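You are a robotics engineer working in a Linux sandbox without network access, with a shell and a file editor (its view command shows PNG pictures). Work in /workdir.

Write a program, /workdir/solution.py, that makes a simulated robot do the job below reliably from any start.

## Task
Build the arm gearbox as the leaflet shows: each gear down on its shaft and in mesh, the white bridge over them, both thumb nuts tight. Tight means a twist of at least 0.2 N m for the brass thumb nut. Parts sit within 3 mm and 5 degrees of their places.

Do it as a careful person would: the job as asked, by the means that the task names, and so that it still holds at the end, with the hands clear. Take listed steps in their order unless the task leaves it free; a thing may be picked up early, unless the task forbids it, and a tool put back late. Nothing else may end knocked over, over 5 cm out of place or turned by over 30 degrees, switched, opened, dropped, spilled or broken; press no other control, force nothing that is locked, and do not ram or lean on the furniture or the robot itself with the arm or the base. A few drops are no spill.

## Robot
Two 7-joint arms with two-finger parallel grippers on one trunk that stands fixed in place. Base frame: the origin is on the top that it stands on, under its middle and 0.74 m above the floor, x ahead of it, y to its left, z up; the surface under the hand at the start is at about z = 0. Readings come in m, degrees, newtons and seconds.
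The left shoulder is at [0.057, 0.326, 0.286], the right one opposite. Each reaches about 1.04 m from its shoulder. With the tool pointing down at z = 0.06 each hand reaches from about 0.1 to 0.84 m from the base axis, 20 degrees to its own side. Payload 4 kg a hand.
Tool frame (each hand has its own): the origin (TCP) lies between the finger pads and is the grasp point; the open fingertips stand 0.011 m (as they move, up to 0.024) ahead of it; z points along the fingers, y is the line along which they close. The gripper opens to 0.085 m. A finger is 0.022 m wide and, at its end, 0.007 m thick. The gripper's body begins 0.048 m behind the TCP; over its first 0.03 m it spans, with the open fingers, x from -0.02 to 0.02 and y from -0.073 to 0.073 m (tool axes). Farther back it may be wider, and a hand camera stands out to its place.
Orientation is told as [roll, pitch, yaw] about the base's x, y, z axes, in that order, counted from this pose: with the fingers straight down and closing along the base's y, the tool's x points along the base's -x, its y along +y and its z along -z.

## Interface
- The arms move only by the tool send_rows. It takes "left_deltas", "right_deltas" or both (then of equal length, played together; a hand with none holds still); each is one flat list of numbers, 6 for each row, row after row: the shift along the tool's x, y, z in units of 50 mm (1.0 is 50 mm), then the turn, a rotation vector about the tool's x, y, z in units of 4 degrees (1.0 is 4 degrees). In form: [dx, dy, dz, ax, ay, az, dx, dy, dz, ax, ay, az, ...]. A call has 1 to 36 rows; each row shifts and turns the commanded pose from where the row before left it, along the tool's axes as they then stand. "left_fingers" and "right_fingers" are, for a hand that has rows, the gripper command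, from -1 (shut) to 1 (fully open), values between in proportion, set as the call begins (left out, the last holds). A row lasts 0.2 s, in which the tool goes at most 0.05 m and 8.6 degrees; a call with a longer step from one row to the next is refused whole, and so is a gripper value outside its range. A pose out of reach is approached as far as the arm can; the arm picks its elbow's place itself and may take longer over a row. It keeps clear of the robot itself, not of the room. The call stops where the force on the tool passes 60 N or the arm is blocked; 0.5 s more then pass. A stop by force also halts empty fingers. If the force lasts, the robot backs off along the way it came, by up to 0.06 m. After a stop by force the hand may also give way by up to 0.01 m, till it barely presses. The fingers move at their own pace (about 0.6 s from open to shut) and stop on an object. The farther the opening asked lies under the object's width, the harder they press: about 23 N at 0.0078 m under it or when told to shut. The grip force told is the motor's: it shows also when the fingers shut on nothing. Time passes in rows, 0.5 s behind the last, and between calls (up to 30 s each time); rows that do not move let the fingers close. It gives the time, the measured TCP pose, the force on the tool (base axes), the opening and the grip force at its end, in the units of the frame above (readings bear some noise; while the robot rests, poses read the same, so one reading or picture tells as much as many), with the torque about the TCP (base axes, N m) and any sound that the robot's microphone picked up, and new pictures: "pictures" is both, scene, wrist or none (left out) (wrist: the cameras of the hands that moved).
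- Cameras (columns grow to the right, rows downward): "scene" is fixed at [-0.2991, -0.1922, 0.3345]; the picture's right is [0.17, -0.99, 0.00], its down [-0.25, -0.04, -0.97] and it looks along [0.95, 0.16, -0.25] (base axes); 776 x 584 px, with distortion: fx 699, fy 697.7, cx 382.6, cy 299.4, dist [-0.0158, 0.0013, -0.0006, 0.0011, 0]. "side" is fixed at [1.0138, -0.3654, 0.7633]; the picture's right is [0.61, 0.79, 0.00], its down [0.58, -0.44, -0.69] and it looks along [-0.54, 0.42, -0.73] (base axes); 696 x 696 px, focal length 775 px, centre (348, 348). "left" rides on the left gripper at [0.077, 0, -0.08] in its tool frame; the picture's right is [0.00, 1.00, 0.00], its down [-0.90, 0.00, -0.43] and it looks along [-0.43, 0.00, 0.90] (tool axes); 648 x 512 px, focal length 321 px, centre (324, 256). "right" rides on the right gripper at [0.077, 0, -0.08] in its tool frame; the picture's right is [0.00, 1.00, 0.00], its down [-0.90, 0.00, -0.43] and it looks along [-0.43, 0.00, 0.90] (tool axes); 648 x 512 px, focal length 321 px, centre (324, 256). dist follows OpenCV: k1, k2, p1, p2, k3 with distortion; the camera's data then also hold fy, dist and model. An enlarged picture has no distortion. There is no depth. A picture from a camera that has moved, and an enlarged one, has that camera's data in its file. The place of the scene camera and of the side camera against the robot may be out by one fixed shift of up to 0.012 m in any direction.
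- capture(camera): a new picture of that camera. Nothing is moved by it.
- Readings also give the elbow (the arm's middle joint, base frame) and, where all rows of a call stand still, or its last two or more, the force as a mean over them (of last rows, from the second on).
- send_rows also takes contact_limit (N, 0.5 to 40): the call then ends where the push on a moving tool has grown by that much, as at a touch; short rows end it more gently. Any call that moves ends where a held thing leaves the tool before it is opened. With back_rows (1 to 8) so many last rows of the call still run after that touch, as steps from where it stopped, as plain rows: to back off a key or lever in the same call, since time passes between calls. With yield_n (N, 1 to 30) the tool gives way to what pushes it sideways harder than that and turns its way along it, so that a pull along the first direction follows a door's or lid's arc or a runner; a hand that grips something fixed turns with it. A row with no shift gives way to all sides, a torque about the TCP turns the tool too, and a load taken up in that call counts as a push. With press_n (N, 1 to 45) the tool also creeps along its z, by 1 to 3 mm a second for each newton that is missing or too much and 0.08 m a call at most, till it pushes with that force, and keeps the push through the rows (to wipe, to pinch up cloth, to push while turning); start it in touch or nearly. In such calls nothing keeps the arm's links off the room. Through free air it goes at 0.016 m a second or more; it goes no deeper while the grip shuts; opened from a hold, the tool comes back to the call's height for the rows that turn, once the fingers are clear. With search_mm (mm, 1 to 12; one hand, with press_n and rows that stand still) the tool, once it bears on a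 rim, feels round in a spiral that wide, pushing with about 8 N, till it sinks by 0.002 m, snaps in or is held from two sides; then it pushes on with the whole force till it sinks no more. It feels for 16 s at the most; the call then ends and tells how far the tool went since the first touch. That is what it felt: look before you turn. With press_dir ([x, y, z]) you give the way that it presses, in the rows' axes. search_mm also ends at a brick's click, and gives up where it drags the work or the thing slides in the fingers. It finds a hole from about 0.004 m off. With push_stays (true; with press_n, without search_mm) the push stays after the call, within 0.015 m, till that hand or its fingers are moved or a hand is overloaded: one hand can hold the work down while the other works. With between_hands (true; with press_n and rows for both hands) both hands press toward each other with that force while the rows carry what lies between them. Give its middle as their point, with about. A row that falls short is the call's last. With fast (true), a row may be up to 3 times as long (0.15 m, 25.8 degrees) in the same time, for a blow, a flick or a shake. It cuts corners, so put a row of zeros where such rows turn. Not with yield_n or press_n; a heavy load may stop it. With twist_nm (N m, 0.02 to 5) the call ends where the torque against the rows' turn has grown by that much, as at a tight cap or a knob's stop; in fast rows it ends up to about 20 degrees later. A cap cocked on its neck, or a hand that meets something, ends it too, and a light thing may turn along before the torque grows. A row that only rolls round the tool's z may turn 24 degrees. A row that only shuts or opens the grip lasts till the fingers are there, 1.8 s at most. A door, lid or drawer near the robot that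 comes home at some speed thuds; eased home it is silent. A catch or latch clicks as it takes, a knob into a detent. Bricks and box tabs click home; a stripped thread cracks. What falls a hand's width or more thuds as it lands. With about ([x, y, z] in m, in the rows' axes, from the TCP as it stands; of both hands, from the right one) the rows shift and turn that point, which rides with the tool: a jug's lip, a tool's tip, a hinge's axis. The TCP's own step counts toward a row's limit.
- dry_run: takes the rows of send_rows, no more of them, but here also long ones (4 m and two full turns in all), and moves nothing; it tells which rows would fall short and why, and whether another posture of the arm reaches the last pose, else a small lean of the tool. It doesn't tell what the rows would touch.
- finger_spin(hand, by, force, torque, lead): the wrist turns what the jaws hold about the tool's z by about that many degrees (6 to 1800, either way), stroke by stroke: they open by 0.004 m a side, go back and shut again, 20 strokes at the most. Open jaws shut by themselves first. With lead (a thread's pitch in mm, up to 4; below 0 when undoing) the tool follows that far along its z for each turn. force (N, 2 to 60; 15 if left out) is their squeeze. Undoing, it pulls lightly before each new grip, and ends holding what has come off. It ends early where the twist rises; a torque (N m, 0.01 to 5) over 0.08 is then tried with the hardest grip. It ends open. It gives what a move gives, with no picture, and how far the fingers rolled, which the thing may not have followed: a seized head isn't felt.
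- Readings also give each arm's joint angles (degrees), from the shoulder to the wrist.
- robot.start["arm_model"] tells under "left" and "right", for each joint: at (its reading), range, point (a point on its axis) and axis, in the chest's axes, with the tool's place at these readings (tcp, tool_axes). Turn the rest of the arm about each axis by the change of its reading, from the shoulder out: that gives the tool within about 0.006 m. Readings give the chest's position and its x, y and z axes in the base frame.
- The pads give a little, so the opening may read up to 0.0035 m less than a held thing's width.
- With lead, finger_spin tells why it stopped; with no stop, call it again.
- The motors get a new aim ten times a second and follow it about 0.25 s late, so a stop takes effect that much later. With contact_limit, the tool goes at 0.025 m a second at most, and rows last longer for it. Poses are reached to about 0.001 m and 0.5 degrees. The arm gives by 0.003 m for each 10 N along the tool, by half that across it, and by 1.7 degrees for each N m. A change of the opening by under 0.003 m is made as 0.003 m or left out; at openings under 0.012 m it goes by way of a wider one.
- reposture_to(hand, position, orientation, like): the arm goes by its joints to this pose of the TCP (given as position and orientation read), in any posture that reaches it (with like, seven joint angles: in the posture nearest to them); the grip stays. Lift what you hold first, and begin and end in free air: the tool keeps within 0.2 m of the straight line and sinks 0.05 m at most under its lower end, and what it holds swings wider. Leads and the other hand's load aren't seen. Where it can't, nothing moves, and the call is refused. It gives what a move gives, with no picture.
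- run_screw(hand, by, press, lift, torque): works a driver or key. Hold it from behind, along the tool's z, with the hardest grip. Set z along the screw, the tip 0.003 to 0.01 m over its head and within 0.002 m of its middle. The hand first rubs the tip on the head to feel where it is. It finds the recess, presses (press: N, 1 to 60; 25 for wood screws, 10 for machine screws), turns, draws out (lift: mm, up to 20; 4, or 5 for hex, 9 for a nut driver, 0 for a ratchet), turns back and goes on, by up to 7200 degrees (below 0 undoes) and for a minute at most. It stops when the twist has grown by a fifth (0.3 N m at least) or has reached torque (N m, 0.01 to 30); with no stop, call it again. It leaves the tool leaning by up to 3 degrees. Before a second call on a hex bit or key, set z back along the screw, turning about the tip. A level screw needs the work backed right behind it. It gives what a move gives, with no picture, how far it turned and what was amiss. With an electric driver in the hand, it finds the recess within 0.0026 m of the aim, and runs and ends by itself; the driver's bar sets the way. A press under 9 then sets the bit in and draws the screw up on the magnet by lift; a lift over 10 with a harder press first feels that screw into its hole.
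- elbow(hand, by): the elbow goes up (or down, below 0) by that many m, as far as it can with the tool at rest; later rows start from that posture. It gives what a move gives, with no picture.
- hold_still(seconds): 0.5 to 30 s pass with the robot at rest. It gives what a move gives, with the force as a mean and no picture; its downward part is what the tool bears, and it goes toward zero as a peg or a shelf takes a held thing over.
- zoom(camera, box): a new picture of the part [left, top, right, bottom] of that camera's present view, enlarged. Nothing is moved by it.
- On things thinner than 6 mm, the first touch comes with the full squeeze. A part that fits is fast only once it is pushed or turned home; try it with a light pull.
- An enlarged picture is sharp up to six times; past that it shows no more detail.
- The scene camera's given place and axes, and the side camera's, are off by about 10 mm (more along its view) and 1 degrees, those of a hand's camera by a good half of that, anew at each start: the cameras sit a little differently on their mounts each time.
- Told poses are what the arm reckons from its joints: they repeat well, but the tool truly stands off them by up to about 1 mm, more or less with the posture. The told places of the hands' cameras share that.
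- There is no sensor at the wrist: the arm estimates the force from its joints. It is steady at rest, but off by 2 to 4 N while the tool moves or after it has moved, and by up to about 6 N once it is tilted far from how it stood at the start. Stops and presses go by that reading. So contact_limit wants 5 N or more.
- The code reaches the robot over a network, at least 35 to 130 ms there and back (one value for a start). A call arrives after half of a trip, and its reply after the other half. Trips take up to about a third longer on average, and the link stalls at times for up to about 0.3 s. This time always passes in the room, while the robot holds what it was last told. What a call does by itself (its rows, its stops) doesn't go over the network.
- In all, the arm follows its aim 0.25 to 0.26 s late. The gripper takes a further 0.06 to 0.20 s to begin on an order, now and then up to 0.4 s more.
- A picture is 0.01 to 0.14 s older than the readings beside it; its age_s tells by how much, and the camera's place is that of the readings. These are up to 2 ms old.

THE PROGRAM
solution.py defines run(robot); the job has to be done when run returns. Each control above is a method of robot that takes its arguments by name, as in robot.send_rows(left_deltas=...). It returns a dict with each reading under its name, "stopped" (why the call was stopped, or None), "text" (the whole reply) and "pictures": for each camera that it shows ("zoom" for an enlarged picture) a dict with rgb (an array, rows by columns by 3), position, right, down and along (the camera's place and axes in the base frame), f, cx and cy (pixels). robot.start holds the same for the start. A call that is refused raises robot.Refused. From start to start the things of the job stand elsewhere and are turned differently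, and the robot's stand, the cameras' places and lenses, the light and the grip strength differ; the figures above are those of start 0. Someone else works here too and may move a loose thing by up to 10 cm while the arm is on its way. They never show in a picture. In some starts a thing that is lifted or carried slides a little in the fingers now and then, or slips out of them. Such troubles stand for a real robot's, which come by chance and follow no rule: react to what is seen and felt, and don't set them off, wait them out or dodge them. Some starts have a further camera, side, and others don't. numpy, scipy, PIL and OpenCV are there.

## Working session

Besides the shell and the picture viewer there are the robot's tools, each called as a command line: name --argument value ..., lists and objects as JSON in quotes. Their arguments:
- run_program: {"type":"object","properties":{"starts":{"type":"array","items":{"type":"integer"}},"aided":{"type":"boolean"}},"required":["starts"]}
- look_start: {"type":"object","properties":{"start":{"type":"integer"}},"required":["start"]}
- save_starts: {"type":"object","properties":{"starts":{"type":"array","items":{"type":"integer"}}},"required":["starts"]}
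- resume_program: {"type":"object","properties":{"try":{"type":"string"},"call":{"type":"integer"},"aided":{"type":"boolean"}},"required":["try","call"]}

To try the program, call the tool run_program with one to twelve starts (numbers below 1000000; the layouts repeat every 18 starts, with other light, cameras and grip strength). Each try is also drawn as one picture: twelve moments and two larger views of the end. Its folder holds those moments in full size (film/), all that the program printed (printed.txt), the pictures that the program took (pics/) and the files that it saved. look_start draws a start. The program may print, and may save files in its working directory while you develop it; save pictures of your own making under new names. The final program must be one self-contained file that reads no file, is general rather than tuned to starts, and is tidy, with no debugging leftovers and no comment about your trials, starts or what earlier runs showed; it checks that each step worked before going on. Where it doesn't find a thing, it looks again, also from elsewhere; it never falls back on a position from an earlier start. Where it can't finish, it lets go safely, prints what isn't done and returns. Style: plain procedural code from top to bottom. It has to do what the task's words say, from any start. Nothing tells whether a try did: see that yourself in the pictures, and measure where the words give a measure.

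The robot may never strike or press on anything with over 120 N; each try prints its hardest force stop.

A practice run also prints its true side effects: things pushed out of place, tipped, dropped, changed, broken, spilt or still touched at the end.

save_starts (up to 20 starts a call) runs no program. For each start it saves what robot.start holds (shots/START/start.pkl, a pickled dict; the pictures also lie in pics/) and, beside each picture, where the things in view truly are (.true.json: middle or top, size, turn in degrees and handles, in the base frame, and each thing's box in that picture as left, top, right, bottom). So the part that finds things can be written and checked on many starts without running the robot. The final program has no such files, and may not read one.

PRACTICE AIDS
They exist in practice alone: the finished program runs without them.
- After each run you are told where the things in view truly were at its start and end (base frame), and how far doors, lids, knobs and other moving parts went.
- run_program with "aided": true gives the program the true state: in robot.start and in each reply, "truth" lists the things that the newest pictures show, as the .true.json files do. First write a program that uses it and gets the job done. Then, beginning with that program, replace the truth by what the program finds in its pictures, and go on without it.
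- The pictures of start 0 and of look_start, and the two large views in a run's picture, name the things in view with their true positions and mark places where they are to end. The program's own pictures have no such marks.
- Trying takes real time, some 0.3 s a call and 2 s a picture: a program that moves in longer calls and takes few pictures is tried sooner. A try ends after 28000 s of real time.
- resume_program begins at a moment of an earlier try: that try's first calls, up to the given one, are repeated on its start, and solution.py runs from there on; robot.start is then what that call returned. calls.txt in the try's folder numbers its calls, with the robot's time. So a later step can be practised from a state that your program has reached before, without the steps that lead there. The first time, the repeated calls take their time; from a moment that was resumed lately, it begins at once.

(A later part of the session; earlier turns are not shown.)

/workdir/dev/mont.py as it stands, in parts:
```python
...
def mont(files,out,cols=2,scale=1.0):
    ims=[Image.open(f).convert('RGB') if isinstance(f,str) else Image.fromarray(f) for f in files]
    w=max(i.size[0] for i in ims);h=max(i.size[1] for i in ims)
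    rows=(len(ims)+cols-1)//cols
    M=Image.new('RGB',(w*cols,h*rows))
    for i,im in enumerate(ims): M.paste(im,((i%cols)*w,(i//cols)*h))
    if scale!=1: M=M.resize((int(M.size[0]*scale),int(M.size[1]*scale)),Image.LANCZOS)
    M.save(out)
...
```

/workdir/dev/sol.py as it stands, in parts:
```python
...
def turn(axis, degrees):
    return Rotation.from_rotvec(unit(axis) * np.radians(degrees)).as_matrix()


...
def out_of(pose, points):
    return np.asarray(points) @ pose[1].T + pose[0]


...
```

```bash
cd /workdir && cat solution.py && cat dev/geo0.py dev/t_board.py dev/mont.py && ls shots/0 shots/0/pics && cat shots/0/pics/*scene*.true.json | head -120
```

```text
import numpy as np, pickle, time
from scipy.spatial.transform import Rotation as Rot
DOWN = np.diag([-1.0, 1.0, -1.0])
S = {}
LOG = []
def rot(axis, deg):
    a = np.asarray(axis, float)
    return Rot.from_rotvec(a / np.linalg.norm(a) * np.radians(deg)).as_matrix()
def down(yaw, pitch=0):
    return rot([0, 0, 1], yaw) @ rot([0,1,0],pitch) @ DOWN
def call(name, **kw):
    r = getattr(S['robot'], name)(**kw)
    if 'clock' in r: S['now'] = r
    if 'truth' in r: S['truth']=r['truth']
    return r
def pose(h):
    n = S['now']
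    return np.array(n[h + '_position']), Rot.from_euler('xyz', n[h + '_orientation'], degrees=True).as_matrix() @ DOWN
def rows_between(p0, R0, p1, R1, step=0.04, turn=8.0):
    rv = Rot.from_matrix(R0.T @ R1).as_rotvec()
    n = int(max(1, np.ceil(np.linalg.norm(p1 - p0) / step), np.ceil(np.degrees(np.linalg.norm(rv)) / turn)))
    rows = []
    for i in range(n):
        R = R0 @ Rot.from_rotvec(rv * i / n).as_matrix()
        rows.append(np.r_[R.T @ (p1 - p0) / n / 0.05, np.degrees(rv) / n / 4])
    return rows
def send(h, rows, gap=None, **kw):
    if gap is not None: kw[h + '_fingers'] = float(np.clip(gap / 0.0425 - 1, -1, 1))
    for i in range(0, len(rows), 36):
        r = call('send_rows', **{h + '_deltas': [float(x) for x in np.ravel(rows[i:i + 36])]}, **kw)
        if r['stopped']:
            print('STOP', r['stopped']); break
    return r
def move(h, p, R=None, step=0.04, **kw):
    p0, R0 = pose(h)
    return send(h, rows_between(p0, R0, np.array(p, float), R0 if R is None else R, step), **kw)
def still(h,n=1,**kw):
    return send(h,[np.zeros(6)]*n,**kw)
def project(c, P):
    d = np.asarray(P) - c['position']
    z = d @ c['along']
    return np.stack([c['cx'] + c['f'] * (d @ c['right']) / z, c['cy'] + c['f'] * (d @ c['down']) / z], -1)
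def handcam(h):
    p, R = pose(h)
    return dict(position=p + R @ [0.077, 0, -0.08], right=R @ [0, 1, 0], down=R @ [-0.9032, 0, -0.4292], along=R @ [-0.4292, 0, 0.9032], f=321.2, cx=324, cy=256)
def snap(camn, P=None, size=0.05, tag=''):
    if P is None:
        pic = call('capture', camera=camn)['pictures'][camn]
    else:
        c = handcam(camn) if camn in ('left', 'right') else S['robot'].start['pictures'][camn]
        H, W = S['robot'].start['pictures'][camn]['rgb'].shape[:2]
        u, v = project(c, P)
        hh = min(max(c['f'] * size / ((np.asarray(P) - c['position']) @ c['along']), H / 12), H/2)
        hw = hh * W / H
        u = np.clip(u, hw, W - hw); v = np.clip(v, hh, H - hh)
        pic = call('zoom', camera=camn, box=[int(u - hw), int(v - hh), int(u + hw), int(v + hh)])['pictures']['zoom']
    LOG.append(dict(tag=tag, cam=camn, pic=pic, now={k: v for k, v in S['now'].items() if k != 'pictures'}))
    return pic
def state(h, tag=''):
    n = S['now']
    std=('clock','left','right','chest')
    extra=[l for l in n['text'].split('\n') if not l.startswith(std)]
    print(tag, n['clock'], n[h + '_position'], n[h + '_orientation'], 'F', n[h + '_force'], 'T', n[h + '_wrist_torque'], 'gap', n[h + '_finger_gap'], n[h + '_grip_force'], extra)
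def truth(name):
    return [t for t in S['truth'] if t['name'].startswith(name)]
def begin(robot):
    S['robot'] = robot; S['now'] = robot.start; S['truth']=robot.start.get('truth')
def save():
    pickle.dump(LOG, open('log.pkl', 'wb'))
UP=np.array([0,0,1.0])
def unit(v):
    v=np.asarray(v,float); return v/np.linalg.norm(v)
def wrap(a): return (a+180)%360-180
def angle_about(a,b,axis): return np.degrees(np.arctan2(np.cross(a,b)@axis,a@b-(a@axis)*(b@axis)))
def arm(h):
    m=S['robot'].start['arm_model'][h];P=np.array(m['point']);c=np.array(S['robot'].start['chest position'])
    return np.array([P[0,0],P[0,1],P[1,2]])+c,np.linalg.norm(P[3]-P[1]),np.linalg.norm(P[5]-P[3]),np.linalg.norm(m['tcp']-P[5])
def posture(h,p,R):
    sh,up,fo,ha=arm(h);z=R[:,2];d=p-ha*z-sh;L=np.linalg.norm(d)
    out=unit([d[0],d[1],0]);side=np.cross(UP,out)
    q4=np.arccos(np.clip((L*L-up*up-fo*fo)/(2*up*fo),-1,1))
    q2=np.arccos(d[2]/L)-np.arctan2(fo*np.sin(q4),up+fo*np.cos(q4))
    f=np.sin(q2+q4)*out+np.cos(q2+q4)*UP;a6=unit(np.cross(f,z))
    return np.array([np.degrees(np.arctan2(d[1],d[0])),np.degrees(q2),0,np.degrees(q4),angle_about(side,a6,f),np.degrees(np.arccos(f@z)),angle_about(-a6,R[:,1],z)])
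def facing(az):
    return down(az-180)
def glide(h,p1,R1=None,step=0.04,**kw):
    p0,R0=pose(h);p1=np.array(p1,float);R1=R0 if R1 is None else R1
    swing=Rot.align_vectors([R1[:,2]],[R0[:,2]])[0].as_rotvec()
    Rs=Rot.from_rotvec(swing).as_matrix()@R0
    tw=angle_about(Rs[:,0],R1[:,0],R1[:,2])
    q=np.unwrap([posture(h,p0+t*(p1-p0),Rot.from_rotvec(swing*t).as_matrix()@R0@rot(UP,tw*t))[6] for t in np.linspace(0,1,12)],period=360)
    tw+=wrap(q[-1])-q[-1]
    n=int(max(1,np.ceil(np.linalg.norm(p1-p0)/step),np.ceil(np.hypot(tw,np.degrees(np.linalg.norm(swing)))/8)))
    rows=[];R=R0
    for i in range(1,n+1):
        Rn=Rot.from_rotvec(swing*i/n).as_matrix()@R0@rot(UP,tw*i/n)
        rows.append(np.r_[R.T@(p1-p0)/n/0.05,Rot.from_matrix(R.T@Rn).as_rotvec(degrees=True)/4]);R=Rn
    return send(h,rows,**kw)
def orient(R): return [float(x) for x in Rot.from_matrix(R@DOWN).as_euler('xyz',degrees=True)]
def home():
    for h in ('left','right'):
        p,R=pose(h);move(h,[p[0],p[1],0.42])
    for h,s in (('left',1),('right',-1)):
        p=np.array([0.33,0.3*s,0.42]);R=facing(-90*s)
        q=posture(h,p,R)*[-s,1,s,1,s,1,s]
        r=call('reposture_to',hand=h,position=p.tolist(),orientation=orient(R),like=q.tolist());state(h,'home');print(q.round(),r[h+'_joint angles'])
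AIM={}
def measured(h):
    n = S['now']
    return np.array(n[h + '_position']), Rot.from_euler('xyz', n[h + '_orientation'], degrees=True).as_matrix() @ DOWN
def pose(h):
    return AIM.get(h) or measured(h)
_glide=glide
def glide(h,p,R=None,step=0.04,**kw):
    R=pose(h)[1] if R is None else R
    r=_glide(h,p,R,step,**kw)
    AIM[h]=None if r['stopped'] or 'press_n' in kw else (np.array(p,float),R)
    return r
def tip(g): return np.interp(g,[0,0.014,0.025,0.04,0.05,0.06,0.073,0.085],[0.0244,0.0243,0.024,0.0227,0.0212,0.0187,0.0152,0.011])
def state(h, tag=''):
    n = S['now']
    extra=[l[:160] for l in n['text'].split('\n') if not l.startswith(('clock','left','right','chest','stopped in row'))]
    print(tag, n['clock'], n[h + '_position'], n[h + '_orientation'], 'F', n[h + '_force'], 'Tz', n[h + '_wrist_torque'][2], 'gap', n[h + '_finger_gap'], n[h + '_grip_force'],'STOP' if n['stopped'] else '', extra or '')
def send(h, rows, gap=None, **kw):
    if gap is not None: kw[h + '_fingers'] = float(np.clip(gap / 0.0425 - 1, -1, 1))
    for i in range(0, len(rows), 36):
        r = call('send_rows', **{h + '_deltas': [float(x) for x in np.ravel(rows[i:i + 36])]}, **kw)
        if r['stopped']: break
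    return r
def run(robot):
    begin(robot)
    T=robot.start['truth']
    home()
    park={'left':[0.33,0.33,0.3],'right':[0.33,-0.33,0.3]}
    F=np.array([0.32,-0.08,0]);U=np.array([0,-1.0,0])
    jobs=[('motor',0,'left',0.015,0.009,-0.0516,0.065,0.086),('blue',0,'right',0.023,0.009,-0.0172,0.065,0.11),('yellow',0,'right',0.023,0.009,0.0172,0.0745,0.11),('output',0,'left',0.022,0.009,0.0516,0.084,0.11),
      ('shaft',0,'right',0.024,-0.003,0,0.103,0.12),('brass',0,'right',0.027,0.003,0.0918,0.112,0.12)]
    last=None
    for name,k,h,w,gz,u,seat,top in jobs:
        print('==',name)
        if last and last!=h: glide(last,park[last])
        last=h
        t=sorted([t for t in T if t['name'].startswith(name)],key=lambda t:t['centre'][1])[k]
        P=np.r_[t['centre'][:2],t['foot_top_z'][0]]
        R=facing(90 if h=='right' else -90)
        off=gz+tip(w)
        glide(h,[P[0],P[1],0.19],R,gap=w+0.025)
        glide(h,P+[0,0,0.06],R);snap(h,P+[0,0,0.01],0.035 if name!='shaft' else 0.12,tag=name)
        glide(h,P+[0,0,off],R,step=0.01);still(h,1,gap=0);state(h,'grip')
        glide(h,[P[0],P[1],0.18],R);state(h,'lift')
        snap(h,pose(h)[0]-[0,0,0.02],0.03 if name!='shaft' else 0.12,tag=name+' held')
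        G=F+u*U
        glide(h,G+[0,0,0.18],R)
        glide(h,G+[0,0,top+off+0.004],R);state(h,'above')
        r=glide(h,G+[0,0,seat+off-0.003],R,step=0.002,contact_limit=7);state(h,'down');
        left=measured(h)[0][2]-off-seat;print('left',round(left,4))
        snap('scene',G+[0,0,0.09],0.05,tag='down')
        if name=='brass':
            for i in range(3):
                r=call('finger_spin',hand=h,by=1200,force=15,torque=0.35,lead=1.0);state(h,'spin');print(r[h+'_joint angles'])
                snap('scene',G+[0,0,0.09],0.05,tag='spin')
            AIM[h]=None
        elif left>0.003 and name!='shaft':
            for a in (8,8,-8,-8):
                send(h,[[0,0,0,0,0,a/16]]*4,press_n=4);AIM[h]=None;state(h,' turn')
                left=measured(h)[0][2]-off-seat
                if left<0.002:break
        still(h,1,gap=w+0.014)
        glide(h,G+[0,0,0.19]);snap(h,G+[0,0,0.09],0.05,tag='done')
        print([(t['centre'],t['tilt'],t['yaw']) for t in truth(name)])
    save()
from cal0 import *
from mont import mont
LL=pickle.load(open('runs/004_start12/log.pkl','rb'))
x=calib([l for l in LL if l['tag']=='bridge'],np.array([0.42,-0.205,0.029]),'tool',[0,1,2,3,4,5,8,9,10,11,12,13,14,15])
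L=[l for l in LL if l['tag']=='frame'][:10]+[l for l in pickle.load(open('runs/003_start12/log.pkl','rb')) if l['tag']=='frame' and l['cam']=='right']
cams=[camof(l,x,'tool') for l in L]
D=dict(x=0.32,y=0.02,yaw=-np.pi/2,pl=0.104,pw=0.028,pz=0.06,bl=0.108,bw=0.044,bz=0.012,postu=0.0919,postr=0.007,postz=0.102,studz=0.12,sp=0.0344,sr=0.003,sz=0.108,mz=0.082,cr=0.006,c2=0.072,c3=0.082,tipr=0.002)
names=list(D)
def model(D,c):
    R=rot([0,0,1],np.degrees(D['yaw']));o=np.array([D['x'],D['y'],0]);e=R.T@(c['position']-o)
    P=[];T=[]
    def line(a,b,n):
        a=np.array(a);b=np.array(b)
        for t in np.linspace(0.1,0.9,n):P.append(a+t*(b-a));T.append((b-a)/np.linalg.norm(b-a))
    def circ(u,r,z,n):
        for t in np.linspace(0,2*np.pi,n,endpoint=False):P.append([u+r*np.cos(t),r*np.sin(t),z]);T.append([-np.sin(t),np.cos(t),0])
    def cyl(u,r,z0,z1):
        d=e[:2]-[u,0];n=np.array([-d[1],d[0]])/np.linalg.norm(d)
        for s in(-1,1):line([u+s*r*n[0],s*r*n[1],z0],[u+s*r*n[0],s*r*n[1],z1],8)
    for s in(-1,1):
        line([-D['pl'],s*D['pw'],D['pz']],[D['pl'],s*D['pw'],D['pz']],40);line([s*D['pl'],-D['pw'],D['pz']],[s*D['pl'],D['pw'],D['pz']],14)
        line([-D['bl'],s*D['bw'],D['bz']],[D['bl'],s*D['bw'],D['bz']],20);line([s*D['bl'],-D['bw'],D['bz']],[s*D['bl'],D['bw'],D['bz']],8)
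        cyl(s*D['postu'],D['postr'],D['pz'],D['postz']);circ(s*D['postu'],D['postr'],D['postz'],16);cyl(s*D['postu'],0.003,D['postz'],D['studz']);circ(s*D['postu'],D['tipr'],D['studz'],10)
    for k,z0,z1 in((-1.5,D['pz']+.001,D['mz']),(-.5,D['pz']+.001,D['sz']),(.5,D['c2'],D['sz']),(1.5,D['c3'],D['sz'])):
        cyl(k*D['sp'],D['sr'],z0,z1);circ(k*D['sp'],D['tipr'],z1,10);circ(k*D['sp'],D['cr'],z0,14)
    return np.array(P)@R.T+o,np.array(T)@R.T
G=[cv2.GaussianBlur(c['rgb'].astype(np.float32),(0,0),1.0) for c in cams]
for rng in (14,10,7,5,4,3,3):
    obs=[]
    for c,g in zip(cams,G):
        P,T=model(D,c);u=project(c,P);t=project(c,P+1e-4*T)-u;t/=np.linalg.norm(t,axis=1)[:,None];n=np.c_[-t[:,1],t[:,0]]
        s=np.arange(-rng,rng+.1,0.25);X=(u[:,None]+n[:,None]*s[None,:,None]).astype(np.float32)
        v=cv2.remap(g,X[...,0],X[...,1],cv2.INTER_CUBIC);d=np.linalg.norm(np.gradient(v,axis=1),axis=2)*4;k=d.argmax(1)
        ok=(u[:,0]>20)&(u[:,0]<628)&(u[:,1]>20)&(u[:,1]<492)&(d.max(1)>3)&(k>0)&(k<len(s)-1)
        obs.append((ok,n,u+n*s[k][:,None]))
    def res(y):
        DD=dict(zip(names,y))
        return np.concatenate([((project(c,model(DD,c)[0])-q)*n).sum(1)[ok] for c,(ok,n,q) in zip(cams,obs)])
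    s=least_squares(res,list(D.values()),loss='cauchy',f_scale=max(1,rng/4),x_scale=1e-3,max_nfev=8);D=dict(zip(names,s.x))
print({k:round(float(v)*1000,2) for k,v in D.items()},np.median(abs(s.fun)))
ims=[]
for i in (0,1,4,7):
    im=cams[i]['rgb'].copy()
    for u in project(cams[i],model(D,cams[i])[0]): cv2.circle(im,(int(u[0]*8),int(u[1]*8)),8,(255,0,0),-1,cv2.LINE_AA,3)
    ims.append(im)
mont(ims,'pics/m.png',2,1)
import pickle,json,glob,time,sys
from sol import *
for s in sorted(int(d.split('/')[-1]) for d in glob.glob('/workdir/shots/*')):
    d=pickle.load(open(f'/workdir/shots/{s}/start.pkl','rb'))
    t=[t for f in glob.glob(f'/workdir/shots/{s}/pics/*.true.json') for t in json.load(open(f))['things'] if t['name']=='gearbox board'][0]
    out=[]
    for cams in (list(d['pictures']),['scene','left','right']):
        b=find_board([view_of(d['pictures'][c]) for c in cams])
        out.append(None if b is None else (((b[0]-t['centre'])[:2]*1000).round().tolist(),round(wrap(heading_of(b[1][:,0])-t['yaw']))))
    print(s,len(d['pictures']),out)
import sys
from PIL import Image
def mont(files,out,cols=2,scale=1.0):
    ims=[Image.open(f).convert('RGB') if isinstance(f,str) else Image.fromarray(f) for f in files]
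    w=max(i.size[0] for i in ims);h=max(i.size[1] for i in ims)
    rows=(len(ims)+cols-1)//cols
    M=Image.new('RGB',(w*cols,h*rows))
    for i,im in enumerate(ims): M.paste(im,((i%cols)*w,(i//cols)*h))
    if scale!=1: M=M.resize((int(M.size[0]*scale),int(M.size[1]*scale)),Image.LANCZOS)
    M.save(out)
if __name__=='__main__':
    mont(sys.argv[3:],'/workdir/pics/m.png',int(sys.argv[1]),float(sys.argv[2]))
shots/0:
pics
start.pkl

shots/0/pics:
000_left.json
000_left.png
000_left.true.json
000_right.json
000_right.png
000_right.true.json
000_scene.json
000_scene.png
000_scene.true.json
000_side.json
000_side.png
000_side.true.json
{"time_s": 0.0, "things": [{"name": "motor pinion", "centre": [0.699, -0.119, 0.019], "size": [0.023, 0.023, 0.018], "yaw": 94.0, "tilt": 0, "foot_top_z": [0.01, 0.028], "box": [437, 339, 453, 354]}, {"name": "blue double gear", "centre": [0.422, -0.127, 0.019], "size": [0.051, 0.051, 0.018], "yaw": -27.0, "tilt": 0, "foot_top_z": [0.01, 0.028], "box": [405, 414, 453, 444]}, {"name": "yellow double gear", "centre": [0.575, 0.124, 0.019], "size": [0.051, 0.051, 0.018], "yaw": -127.0, "tilt": 0, "foot_top_z": [0.01, 0.028], "box": [236, 358, 275, 379]}, {"name": "output gear", "centre": [0.186, -0.048, 0.019], "size": [0.051, 0.051, 0.018], "yaw": -31.0, "tilt": 0, "foot_top_z": [0.01, 0.028], "box": [259, 527, 327, 576]}, {"name": "shaft bridge", "centre": [0.755, 0.07, 0.025], "size": [0.206, 0.024, 0.009], "yaw": 0.0, "tilt": 0, "foot_top_z": [0.02, 0.029], "box": [302, 307, 349, 350]}, {"name": "brass thumb nut", "centre": [0.406, 0.077, 0.017], "size": [0.027, 0.027, 0.014], "yaw": -105.0, "tilt": 0, "foot_top_z": [0.01, 0.024], "box": [230, 411, 256, 430]}, {"name": "brass thumb nut", "centre": [0.285, 0.07, 0.017], "size": [0.027, 0.027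, 0.014], "yaw": 0.0, "tilt": 0, "foot_top_z": [0.01, 0.024], "box": [188, 461, 218, 486]}, {"name": "gearbox leaflet", "centre": [0.527, 0.304, 0.133], "size": [0.42, 0.193, 0.265], "yaw": 2.0, "tilt": 0, "foot_top_z": [0.0, 0.265], "box": [-19, 173, 237, 462]}, {"name": "gearbox frame", "centre": [0.53, -0.03, 0.065], "size": [0.216, 0.088, 0.11], "yaw": 0.0, "tilt": 0, "foot_top_z": [0.01, 0.12], "box": [302, 289, 408, 429]}, {"name": "gearbox board", "centre": [0.53, 0.0, 0.01], "size": [0.72, 0.3, 0.02], "yaw": 0.0, "tilt": 0, "foot_top_z": [0.0, 0.02], "box": [86, 312, 473, 594]}]}
```

View /workdir/start0/pics/000_side.png

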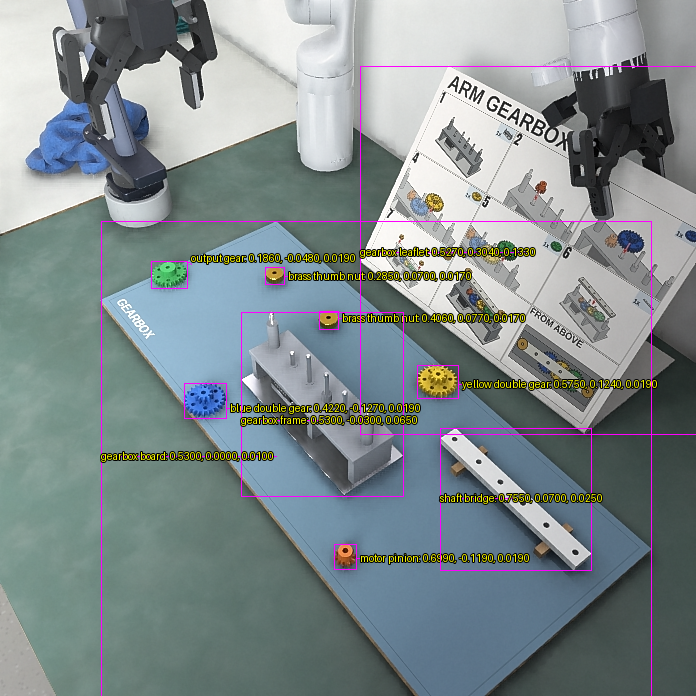

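View /workdir/start0/pics/000_scene.png

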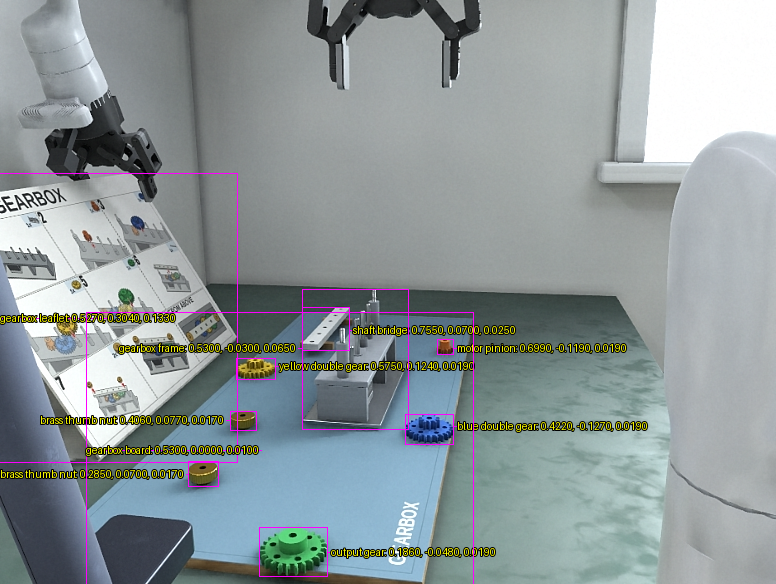

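```bash
cd /workdir && cat > dev/truth.py <<'EOF'
import json,glob,pickle,numpy as np
def things(s):
    out={}
    for f in glob.glob(f'/workdir/shots/{s}/pics/*.true.json'):
        for t in json.load(open(f))['things']:
            out[(t['name'],tuple(t['centre']))]=t
    return list(out.values())
def start(s): return pickle.load(open(f'/workdir/shots/{s}/start.pkl','rb'))
ALL=sorted(int(d.split('/')[-1]) for d in glob.glob('/workdir/shots/*'))
if __name__=='__main__':
    for s in range(18):
        T=things(s)
        print(s,' | '.join(f"{t['name'].split()[0][:5] if 'gearbox' not in t['name'] else t['name'][8:]} {t['centre'][0]:.3f},{t['centre'][1]:.3f}"+(f" z{t['foot_top_z'][0]:.3f}" if t['foot_top_z'][0]<0.009 and 'gearbox' not in t['name'] else '')+(f" T{t['tilt']}" if t['tilt']>2 else '') for t in sorted(T,key=lambda t:t['name']) if 'leaflet' not in t['name'] and 'board' not in t['name']))
    for s in ALL:
        d=start(s)
        print(s,s%18,*[f"{h[0]} {np.round(d[h+'_position'],2).tolist()} {np.round(d[h+'_orientation']).astype(int).tolist()} q{np.round(d[h+'_joint angles']).astype(int).tolist()}".replace(', ',',') for h in ('left','right')])
EOF
python3 dev/truth.py
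```

```text
0 blue 0.422,-0.127 | brass 0.406,0.077 | brass 0.285,0.070 | frame 0.530,-0.030 | motor 0.699,-0.119 | outpu 0.186,-0.048 | shaft 0.755,0.070 | yello 0.575,0.124
1 blue 0.232,0.415 | brass 0.422,0.085 | brass 0.457,0.337 z-0.007 T53 | frame 0.270,0.070 | motor 0.231,-0.250 | outpu 0.344,0.402 | shaft 0.370,-0.155 | yello 0.299,-0.086
2 blue 0.259,0.215 | brass 0.472,-0.015 | brass 0.478,0.167 | frame 0.320,-0.080 | motor 0.269,-0.257 | outpu 0.385,0.239 | shaft 0.420,-0.305 | yello 0.415,-0.048
3 blue 0.139,0.034 z-0.003 T17 | brass 0.448,0.107 | brass 0.381,0.329 | frame 0.270,0.070 | motor 0.136,0.122 z0.000 | outpu 0.275,0.404 | shaft 0.370,-0.155 | yello 0.446,0.028
4 blue 0.558,-0.127 | brass 0.532,0.077 | brass 0.298,0.141 | frame 0.530,-0.030 | motor 0.660,-0.171 z0.000 | outpu 0.188,0.068 | shaft 0.755,0.070 | yello 0.595,0.064
5 blue 0.389,-0.145 | brass 0.518,0.047 | brass 0.269,0.141 | frame 0.530,-0.030 | motor 0.692,-0.167 z0.000 | outpu 0.203,0.083 | shaft 0.755,0.070 | yello 0.685,0.017
6 blue 0.157,0.164 | brass 0.344,-0.165 | brass 0.460,0.167 z-0.005 T25 | frame 0.270,-0.080 | motor 0.138,-0.069 z-0.002 T41 | outpu 0.351,0.262 | shaft 0.370,-0.305 | yello 0.400,-0.075
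7 blue 0.185,0.107 z-0.003 T15 | brass 0.435,0.030 | brass 0.490,0.227 | frame 0.320,-0.030 | motor 0.275,-0.328 | outpu 0.291,0.298 | shaft 0.420,-0.255 | yello 0.330,-0.220
8 blue 0.178,-0.055 z0.000 T13 | brass 0.435,-0.011 | brass 0.456,0.273 | frame 0.320,0.020 | motor 0.265,-0.351 z-0.003 T36 | outpu 0.432,0.350 | shaft 0.420,-0.205 | yello 0.425,0.137
9 blue 0.177,-0.088 | brass 0.460,0.050 z-0.006 T39 | brass 0.441,0.218 | frame 0.270,-0.030 | motor 0.197,-0.186 | outpu 0.244,0.301 | shaft 0.370,-0.255 | yello 0.378,-0.068
10 blue 0.402,-0.121 | brass 0.543,0.148 | brass 0.285,0.125 | frame 0.530,-0.030 | motor 0.683,-0.125 | outpu 0.269,0.047 | shaft 0.755,0.070 | yello 0.634,0.146
11 blue 0.389,-0.154 z-0.004 T23 | brass 0.403,0.130 | brass 0.299,0.102 | frame 0.530,-0.030 | motor 0.670,-0.130 | outpu 0.196,0.044 | shaft 0.755,0.070 | yello 0.644,0.133
12 blue 0.205,0.056 | brass 0.431,0.120 | brass 0.481,0.274 | frame 0.320,0.020 | motor 0.173,-0.133 z-0.008 T109 | outpu 0.340,0.248 | shaft 0.420,-0.205 | yello 0.438,0.000
13 blue 0.173,0.136 z0.000 | brass 0.450,0.105 | brass 0.477,0.214 | frame 0.320,-0.030 | motor 0.181,-0.053 z0.000 | outpu 0.363,0.310 | shaft 0.420,-0.255 | yello 0.460,0.041
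14 blue 0.218,0.231 | brass 0.428,0.015 | brass 0.420,0.265 | frame 0.320,0.020 | motor 0.202,-0.128 | outpu 0.513,0.298 z-0.001 T16 | shaft 0.420,-0.205 | yello 0.509,-0.164 z-0.001 T18
15 blue 0.196,0.100 z-0.004 T23 | brass 0.398,0.115 | brass 0.496,0.207 | frame 0.320,-0.030 | motor 0.224,-0.120 | outpu 0.319,0.285 | shaft 0.420,-0.255 | yello 0.472,-0.092
16 blue 0.189,0.207 | brass 0.458,-0.004 z-0.005 T50 | brass 0.370,0.215 | frame 0.270,-0.030 | motor 0.154,-0.150 | outpu 0.323,0.329 | shaft 0.370,-0.255 | yello 0.373,0.028
17 blue 0.184,-0.101 z-0.002 T15 | brass 0.473,0.048 | brass 0.466,0.219 | frame 0.320,-0.030 | motor 0.279,-0.222 | outpu 0.376,0.212 | shaft 0.420,-0.255 | yello 0.507,-0.078 z-0.001 T20
0 0 l [0.63,0.34,0.24] [0,-29,0] q[-142,-34,-116,98,-55,48,-133] r [0.36,-0.1,0.38] [0,0,0] q[21,10,-19,84,3,87,140]
1 1 l [0.43,0.17,0.34] [0,0,0] q[-4,16,-38,85,10,82,147] r [0.41,-0.22,0.38] [0,0,0] q[-36,19,-75,85,19,90,142]
2 2 l [0.45,0.08,0.35] [0,0,0] q[20,23,-20,72,8,87,141] r [0.42,-0.34,0.33] [0,0,0] q[118,-40,76,96,39,94,138]
3 3 l [0.45,0.31,0.37] [0,0,0] q[-33,15,-47,82,11,88,166] r [0.37,-0.04,0.29] [0,0,0] q[38,18,-7,88,2,74,135]
4 4 l [0.17,0.33,0.24] [0,2,180] q[0,-29,0,138,0,69,0] r [0.44,-0.14,0.34] [0,0,0] q[-2,20,-41,82,13,83,141]
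5 5 l [0.41,0.21,0.36] [0,0,0] q[-106,-29,-88,87,-29,94,-164] r [0.36,-0.12,0.38] [0,0,0] q[12,8,-26,86,3,87,142]
6 6 l [0.54,0.06,0.31] [0,0,0] q[18,36,-23,59,14,88,142] r [0.39,-0.24,0.38] [0,0,0] q[125,-26,80,91,25,93,136]
7 7 l [0.46,0.0,0.38] [0,0,0] q[34,29,-10,54,5,97,138] r [0.46,-0.43,0.36] [0,0,0] q[30,19,63,83,-17,88,-148]
8 8 l [0.36,0.09,0.33] [0,0,0] q[22,12,-20,89,4,80,138] r [0.41,-0.2,0.35] [0,0,0] q[-26,18,-63,88,16,84,143]
9 9 l [0.37,0.08,0.32] [0,0,0] q[32,13,-9,89,2,78,138] r [0.48,-0.26,0.32] [0,0,0] q[-35,34,-76,85,32,87,140]
10 10 l [0.37,0.34,0.32] [0,0,0] q[-122,-44,-64,102,-40,99,-121] r [0.44,-0.12,0.32] [0,0,0] q[4,22,-38,82,14,80,139]
11 11 l [0.33,0.18,0.3] [0,0,0] q[-89,-42,-67,104,-38,94,-155] r [0.43,-0.16,0.28] [0,0,0] q[-7,21,-44,92,15,73,140]
12 12 l [0.42,0.18,0.32] [0,0,0] q[-3,14,-32,90,7,79,150] r [0.42,-0.18,0.38] [0,0,0] q[-12,16,-47,80,12,89,146]
13 13 l [0.43,0.15,0.32] [0,0,0] q[-15,24,-60,87,21,81,134] r [0.4,-0.23,0.36] [0,0,0] q[-40,18,-76,89,18,86,144]
14 14 l [0.37,0.09,0.33] [0,0,0] q[22,13,-21,89,4,80,137] r [0.53,-0.31,0.28] [0,0,0] q[-34,40,-69,81,37,84,146]
15 15 l [0.45,0.08,0.34] [0,0,0] q[19,23,-20,73,8,85,141] r [0.45,-0.3,0.3] [0,0,0] q[-47,38,-89,92,38,87,137]
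16 16 l [0.44,0.14,0.28] [0,0,0] q[-5,22,-44,90,16,74,138] r [0.49,-0.23,0.31] [0,0,0] q[-25,33,-66,82,30,84,139]
17 17 l [0.45,0.11,0.32] [0,0,0] q[8,22,-33,81,12,80,140] r [0.46,-0.3,0.3] [0,0,0] q[-45,37,-87,91,37,87,137]
18 0 l [0.43,0.17,0.35] [0,0,0] q[-108,-40,-81,83,-40,101,-159] r [0.43,-0.16,0.34] [0,0,0] q[-7,18,-44,84,13,82,143]
19 1 l [0.5,0.22,0.29] [0,0,0] q[-17,28,-50,84,22,78,146] r [0.43,-0.16,0.33] [0,0,0] q[-6,19,-43,86,13,81,143]
22 4 l [0.37,0.33,0.24] [0,0,0] q[-119,-36,-80,112,-36,78,-130] r [0.43,-0.16,0.35] [0,0,0] q[-8,18,-45,82,12,85,144]
23 5 l [0.37,0.33,0.24] [0,0,0] q[-120,-41,-75,112,-40,82,-124] r [0.41,-0.2,0.33] [0,0,0] q[-21,15,-52,91,12,80,148]
28 10 l [0.37,0.34,0.38] [0,0,0] q[-112,-26,-73,92,-25,96,-143] r [0.35,-0.14,0.38] [0,0,0] q[7,6,-30,87,3,87,143]
29 11 l [0.4,0.23,0.37] [0,0,0] q[-106,-34,-76,88,-33,99,-153] r [0.44,-0.13,0.33] [0,0,0] q[1,21,-39,82,13,81,140]
30 12 l [0.44,0.13,0.28] [0,0,0] q[-4,24,-46,90,18,74,136] r [0.41,-0.22,0.34] [0,0,0] q[-36,20,-74,90,19,84,141]
36 0 l [0.42,0.19,0.34] [0,0,0] q[-107,-30,-92,88,-30,90,-166] r [0.43,-0.17,0.29] [0,0,0] q[-10,20,-46,92,15,74,142]
37 1 l [0.42,0.18,0.28] [0,0,0] q[-5,16,-35,97,10,70,148] r [0.5,-0.22,0.3] [0,0,0] q[-23,32,-63,81,29,84,140]
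39 3 l [0.46,0.28,0.34] [0,0,0] q[-40,29,-74,84,28,88,146] r [0.45,-0.1,0.28] [0,0,0] q[8,24,-33,85,13,75,138]
40 4 l [0.41,0.2,0.36] [0,0,0] q[-107,-28,-91,84,-28,94,-167] r [0.42,-0.19,0.32] [0,0,0] q[-23,20,-61,91,18,80,141]
41 5 l [0.37,0.34,0.28] [0,0,0] q[-125,-51,-63,108,-44,98,-114] r [0.43,-0.17,0.28] [0,0,0] q[-9,20,-45,94,15,72,142]
46 10 l [0.5,0.22,0.31] [0,0,0] q[-124,-48,-83,81,131,-101,32] r [0.43,-0.16,0.34] [0,0,0] q[-5,18,-42,83,12,84,143]
47 11 l [0.33,0.18,0.38] [0,0,0] q[-81,-27,-72,93,-25,96,-171] r [0.5,-0.2,0.27] [0,0,0] q[-18,32,-56,83,27,78,141]
54 0 l [0.34,0.16,0.32] [0,0,0] q[-92,-46,-65,100,-42,101,-153] r [0.42,-0.18,0.31] [0,0,0] q[-12,18,-46,91,13,77,144]
55 1 l [0.44,0.13,0.31] [0,0,0] q[8,19,-27,86,9,77,144] r [0.47,-0.27,0.28] [0,0,0] q[-35,33,-72,90,32,81,141]
57 3 l [0.49,0.36,0.35] [0,0,0] q[17,16,29,81,-8,85,-168] r [0.38,-0.03,0.29] [0,0,0] q[41,19,-3,87,1,74,135]
58 4 l [0.49,0.23,0.3] [0,0,0] q[-125,-50,-81,84,130,-101,36] r [0.49,-0.24,0.29] [0,0,0] q[-27,33,-66,85,30,81,140]
59 5 l [0.5,0.34,0.31] [0,0,0] q[-138,-50,-78,82,-51,104,-130] r [0.49,-0.24,0.31] [0,0,0] q[-28,30,-65,83,27,84,143]
60 6 l [0.45,0.11,0.3] [0,0,0] q[13,22,-24,83,9,78,142] r [0.38,-0.26,0.36] [0,0,0] q[122,-28,76,96,28,91,133]
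64 10 l [0.33,0.17,0.38] [0,0,0] q[-81,-24,-76,91,157,-95,4] r [0.44,-0.15,0.3] [0,0,0] q[-1,20,-37,89,12,75,142]
65 11 l [0.34,0.17,0.29] [0,0,0] q[-85,-33,-76,105,-32,85,-165] r [0.42,-0.19,0.32] [0,0,0] q[-16,16,-48,90,12,79,146]
72 0 l [0.43,0.17,0.31] [0,0,0] q[-108,-44,-80,89,-44,98,-155] r [0.44,-0.14,0.31] [0,0,0] q[1,20,-37,86,13,78,141]
76 4 l [0.37,0.34,0.32] [0,0,0] q[-116,-36,-71,102,-33,91,-131] r [0.43,-0.16,0.32] [0,0,0] q[-7,19,-44,87,13,79,142]
77 5 l [0.17,0.33,0.24] [0,2,180] q[0,-29,0,138,0,69,0] r [0.49,-0.24,0.3] [0,0,0] q[-24,28,-57,84,24,81,146]
82 10 l [0.34,0.15,0.36] [0,0,0] q[-85,-28,-79,92,152,-94,5] r [0.43,-0.15,0.33] [0,0,0] q[-4,19,-41,83,12,82,142]
83 11 l [0.33,0.17,0.33] [0,0,0] q[-83,-30,-74,99,-28,90,-169] r [0.42,-0.19,0.38] [0,0,0] q[-15,15,-48,81,11,89,147]
101 11 l [0.33,0.18,0.34] [0,0,0] q[-81,-28,-73,99,-27,89,-170] r [0.42,-0.18,0.35] [0,0,0] q[-13,16,-46,86,11,83,146]
118 10 l [0.46,0.28,0.38] [0,0,0] q[-129,-47,-71,78,-48,112,-136] r [0.35,-0.12,0.37] [0,0,0] q[12,8,-26,88,3,86,142]
139 13 l [0.35,0.13,0.37] [0,0,0] q[8,7,-30,88,3,86,142] r [0.48,-0.26,0.35] [0,0,0] q[-36,34,-80,80,33,93,140]
150 6 l [0.54,0.05,0.3] [0,0,0] q[20,37,-22,58,13,87,142] r [0.5,-0.39,0.33] [0,0,0] q[33,28,66,81,-25,87,-148]
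173 11 l [0.37,0.34,0.37] [0,0,0] q[-112,-27,-73,93,-26,95,-141] r [0.42,-0.19,0.38] [0,0,0] q[-14,15,-47,82,11,88,147]
```

```bash
cd /workdir/dev && cat > t_stow.py <<'EOF'
from truth import *
from sol import *
d=start(0)
print(d['arm_model']['left']['range'])
def fk(d,h,q):
    m=d['arm_model'][h];P=np.array(m['point']);A=np.array(m['axis']);at=np.array(m['at'])
    pts=[];R=np.eye(3);t=np.zeros(3)
    for i in range(7):
        pts.append(R@P[i]+t)
        Ri=turn(A[i],q[i]-at[i]); t=R@(P[i]-Ri@P[i])+t;R=R@Ri
    c=np.array(d['chest position'])
    return np.array(pts)+c,(R@np.array(m['tcp'])+t+c,R@np.array(m['tool_axes']).T)
if __name__=='__main__':
  for s in ALL:
    if s%18 not in (0,4,5,10,11): continue
    d=start(s);q0=np.array(d['left_joint angles'])
    q1=np.array([0,-33,0,132,0,81,-30.]) if q0[5]>0 else np.array([0,-33,0,132,170,-81,150.])
    rows=[]
    for t in np.linspace(0,1,21):
        P,T=fk(d,'left',q0+t*(q1-q0))
        cam=out_of(T,[[0.1,0.03,-0.09],[0.1,-0.03,-0.09],[0,0.073,-0.05],[0,-0.073,-0.05]])
        rows.append([P[3][2],P[5][2],T[0][2],cam[:,1].max(),T[0][1],P[:,1].max()])
    r=np.array(rows)
    print(s,'elbow',r[0,0].round(3),r[:,0].max().round(3),'wrist',r[0,1].round(3),r[:,1].max().round(3),'tcpz',r[0,2].round(3),r[:,2].min().round(3),'camy',r[:,3].max().round(3),'y',r[:,4].min().round(3),r[:,5].max().round(3),T[0].round(3),T[1][:,2].round(2))
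EOF
python3 t_stow.py
```

```text
[[-175.0, 175.0], [-126.0, 126.0], [-175.0, 175.0], [2.0, 145.0], [-175.0, 175.0], [-117.0, 117.0], [-175.0, 175.0]]
0 elbow 0.63 0.639 wrist 0.516 0.616 tcpz 0.245 0.245 camy 0.408 y 0.255 0.342 [0.141 0.329 0.28 ] [ 0.  0. -1.]
4 elbow 0.655 0.655 wrist 0.553 0.59 tcpz 0.244 0.244 camy 0.405 y 0.329 0.342 [0.141 0.329 0.28 ] [-0.  0. -1.]
5 elbow 0.652 0.652 wrist 0.669 0.67 tcpz 0.36 0.28 camy 0.408 y 0.212 0.342 [0.141 0.329 0.28 ] [-0.  0. -1.]
10 elbow 0.582 0.639 wrist 0.626 0.65 tcpz 0.317 0.28 camy 0.411 y 0.281 0.342 [0.141 0.329 0.28 ] [-0.  0. -1.]
11 elbow 0.597 0.639 wrist 0.614 0.64 tcpz 0.304 0.28 camy 0.406 y 0.176 0.342 [0.141 0.329 0.28 ] [ 0.  0. -1.]
18 elbow 0.604 0.639 wrist 0.659 0.682 tcpz 0.35 0.28 camy 0.406 y 0.17 0.342 [0.141 0.329 0.28 ] [ 0.  0. -1.]
22 elbow 0.624 0.639 wrist 0.554 0.609 tcpz 0.244 0.244 camy 0.408 y 0.29 0.342 [0.142 0.328 0.28 ] [ 0. -0. -1.]
23 elbow 0.598 0.639 wrist 0.554 0.613 tcpz 0.245 0.245 camy 0.408 y 0.283 0.342 [0.141 0.328 0.28 ] [ 0. -0. -1.]
28 elbow 0.661 0.661 wrist 0.69 0.69 tcpz 0.381 0.28 camy 0.415 y 0.304 0.342 [0.141 0.329 0.28 ] [ 0. -0. -1.]
29 elbow 0.633 0.639 wrist 0.679 0.682 tcpz 0.369 0.28 camy 0.409 y 0.232 0.342 [0.141 0.329 0.28 ] [-0. -0. -1.]
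36 elbow 0.648 0.648 wrist 0.648 0.657 tcpz 0.339 0.28 camy 0.407 y 0.192 0.342 [0.142 0.329 0.28 ] [-0. -0. -1.]
40 elbow 0.654 0.654 wrist 0.675 0.675 tcpz 0.365 0.28 camy 0.407 y 0.199 0.342 [0.141 0.329 0.28 ] [ 0. -0. -1.]
41 elbow 0.548 0.639 wrist 0.589 0.634 tcpz 0.279 0.279 camy 0.409 y 0.271 0.342 [0.141 0.329 0.28 ] [ 0.  0. -1.]
46 elbow 0.561 0.639 wrist 0.617 0.68 tcpz 0.307 0.285 camy 0.371 y 0.189 0.342 [0.142 0.276 0.285] [ 0.   -0.17 -0.99]
47 elbow 0.659 0.659 wrist 0.687 0.687 tcpz 0.378 0.28 camy 0.408 y 0.18 0.342 [0.141 0.329 0.28 ] [-0.  0. -1.]
54 elbow 0.573 0.639 wrist 0.627 0.655 tcpz 0.317 0.28 camy 0.406 y 0.159 0.342 [0.142 0.329 0.28 ] [ 0.  0. -1.]
58 elbow 0.553 0.639 wrist 0.608 0.674 tcpz 0.298 0.285 camy 0.371 y 0.195 0.342 [0.142 0.276 0.285] [ 0.   -0.17 -0.99]
59 elbow 0.551 0.639 wrist 0.624 0.683 tcpz 0.314 0.28 camy 0.408 y 0.251 0.342 [0.142 0.329 0.28 ] [-0. -0. -1.]
64 elbow 0.667 0.667 wrist 0.691 0.691 tcpz 0.381 0.285 camy 0.375 y 0.173 0.342 [0.142 0.276 0.285] [ 0.   -0.17 -0.99]
65 elbow 0.634 0.639 wrist 0.604 0.628 tcpz 0.294 0.28 camy 0.406 y 0.171 0.342 [0.141 0.329 0.28 ] [-0.  0. -1.]
72 elbow 0.582 0.639 wrist 0.62 0.665 tcpz 0.31 0.28 camy 0.406 y 0.169 0.342 [0.141 0.329 0.28 ] [-0. -0. -1.]
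76 elbow 0.625 0.639 wrist 0.629 0.644 tcpz 0.319 0.28 camy 0.412 y 0.293 0.342 [0.141 0.329 0.28 ] [-0.  0. -1.]
77 elbow 0.655 0.655 wrist 0.554 0.589 tcpz 0.244 0.244 camy 0.405 y 0.329 0.342 [0.141 0.329 0.28 ] [-0. -0. -1.]
82 elbow 0.654 0.654 wrist 0.672 0.672 tcpz 0.362 0.285 camy 0.374 y 0.152 0.342 [0.142 0.276 0.285] [ 0.   -0.17 -0.99]
83 elbow 0.649 0.649 wrist 0.644 0.648 tcpz 0.335 0.28 camy 0.407 y 0.175 0.342 [0.141 0.329 0.28 ] [ 0.  0. -1.]
101 elbow 0.655 0.655 wrist 0.648 0.649 tcpz 0.339 0.28 camy 0.407 y 0.181 0.342 [0.141 0.329 0.28 ] [ 0.  0. -1.]
118 elbow 0.57 0.638 wrist 0.686 0.711 tcpz 0.376 0.28 camy 0.408 y 0.238 0.342 [0.141 0.329 0.28 ] [ 0. -0. -1.]
173 elbow 0.657 0.657 wrist 0.684 0.684 tcpz 0.375 0.28 camy 0.414 y 0.301 0.342 [0.141 0.329 0.28 ] [ 0.  0. -1.]
```

```bash
cd /workdir && python3 - <<'EOF'
import pickle,sys
sys.path.insert(0,'dev')
from mont import mont
L=pickle.load(open('runs/007_start2/log.pkl','rb'))
print([(i,l['tag']) for i,l in enumerate(L)])
mont([L[i]['pic']['rgb'] for i in (4,5,8,9,12,13,16,17,20,21,22,23)],'pics/m.png',4,0.6)
EOF
```

```text
[(0, 'motor'), (1, 'motor held'), (2, 'down'), (3, 'done'), (4, 'blue'), (5, 'blue held'), (6, 'down'), (7, 'done'), (8, 'yellow'), (9, 'yellow held'), (10, 'down'), (11, 'done'), (12, 'output'), (13, 'output held'), (14, 'down'), (15, 'done'), (16, 'shaft'), (17, 'shaft held'), (18, 'down'), (19, 'done'), (20, 'brass'), (21, 'brass held'), (22, 'down'), (23, 'spin'), (24, 'spin'), (25, 'spin'), (26, 'done')]
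```

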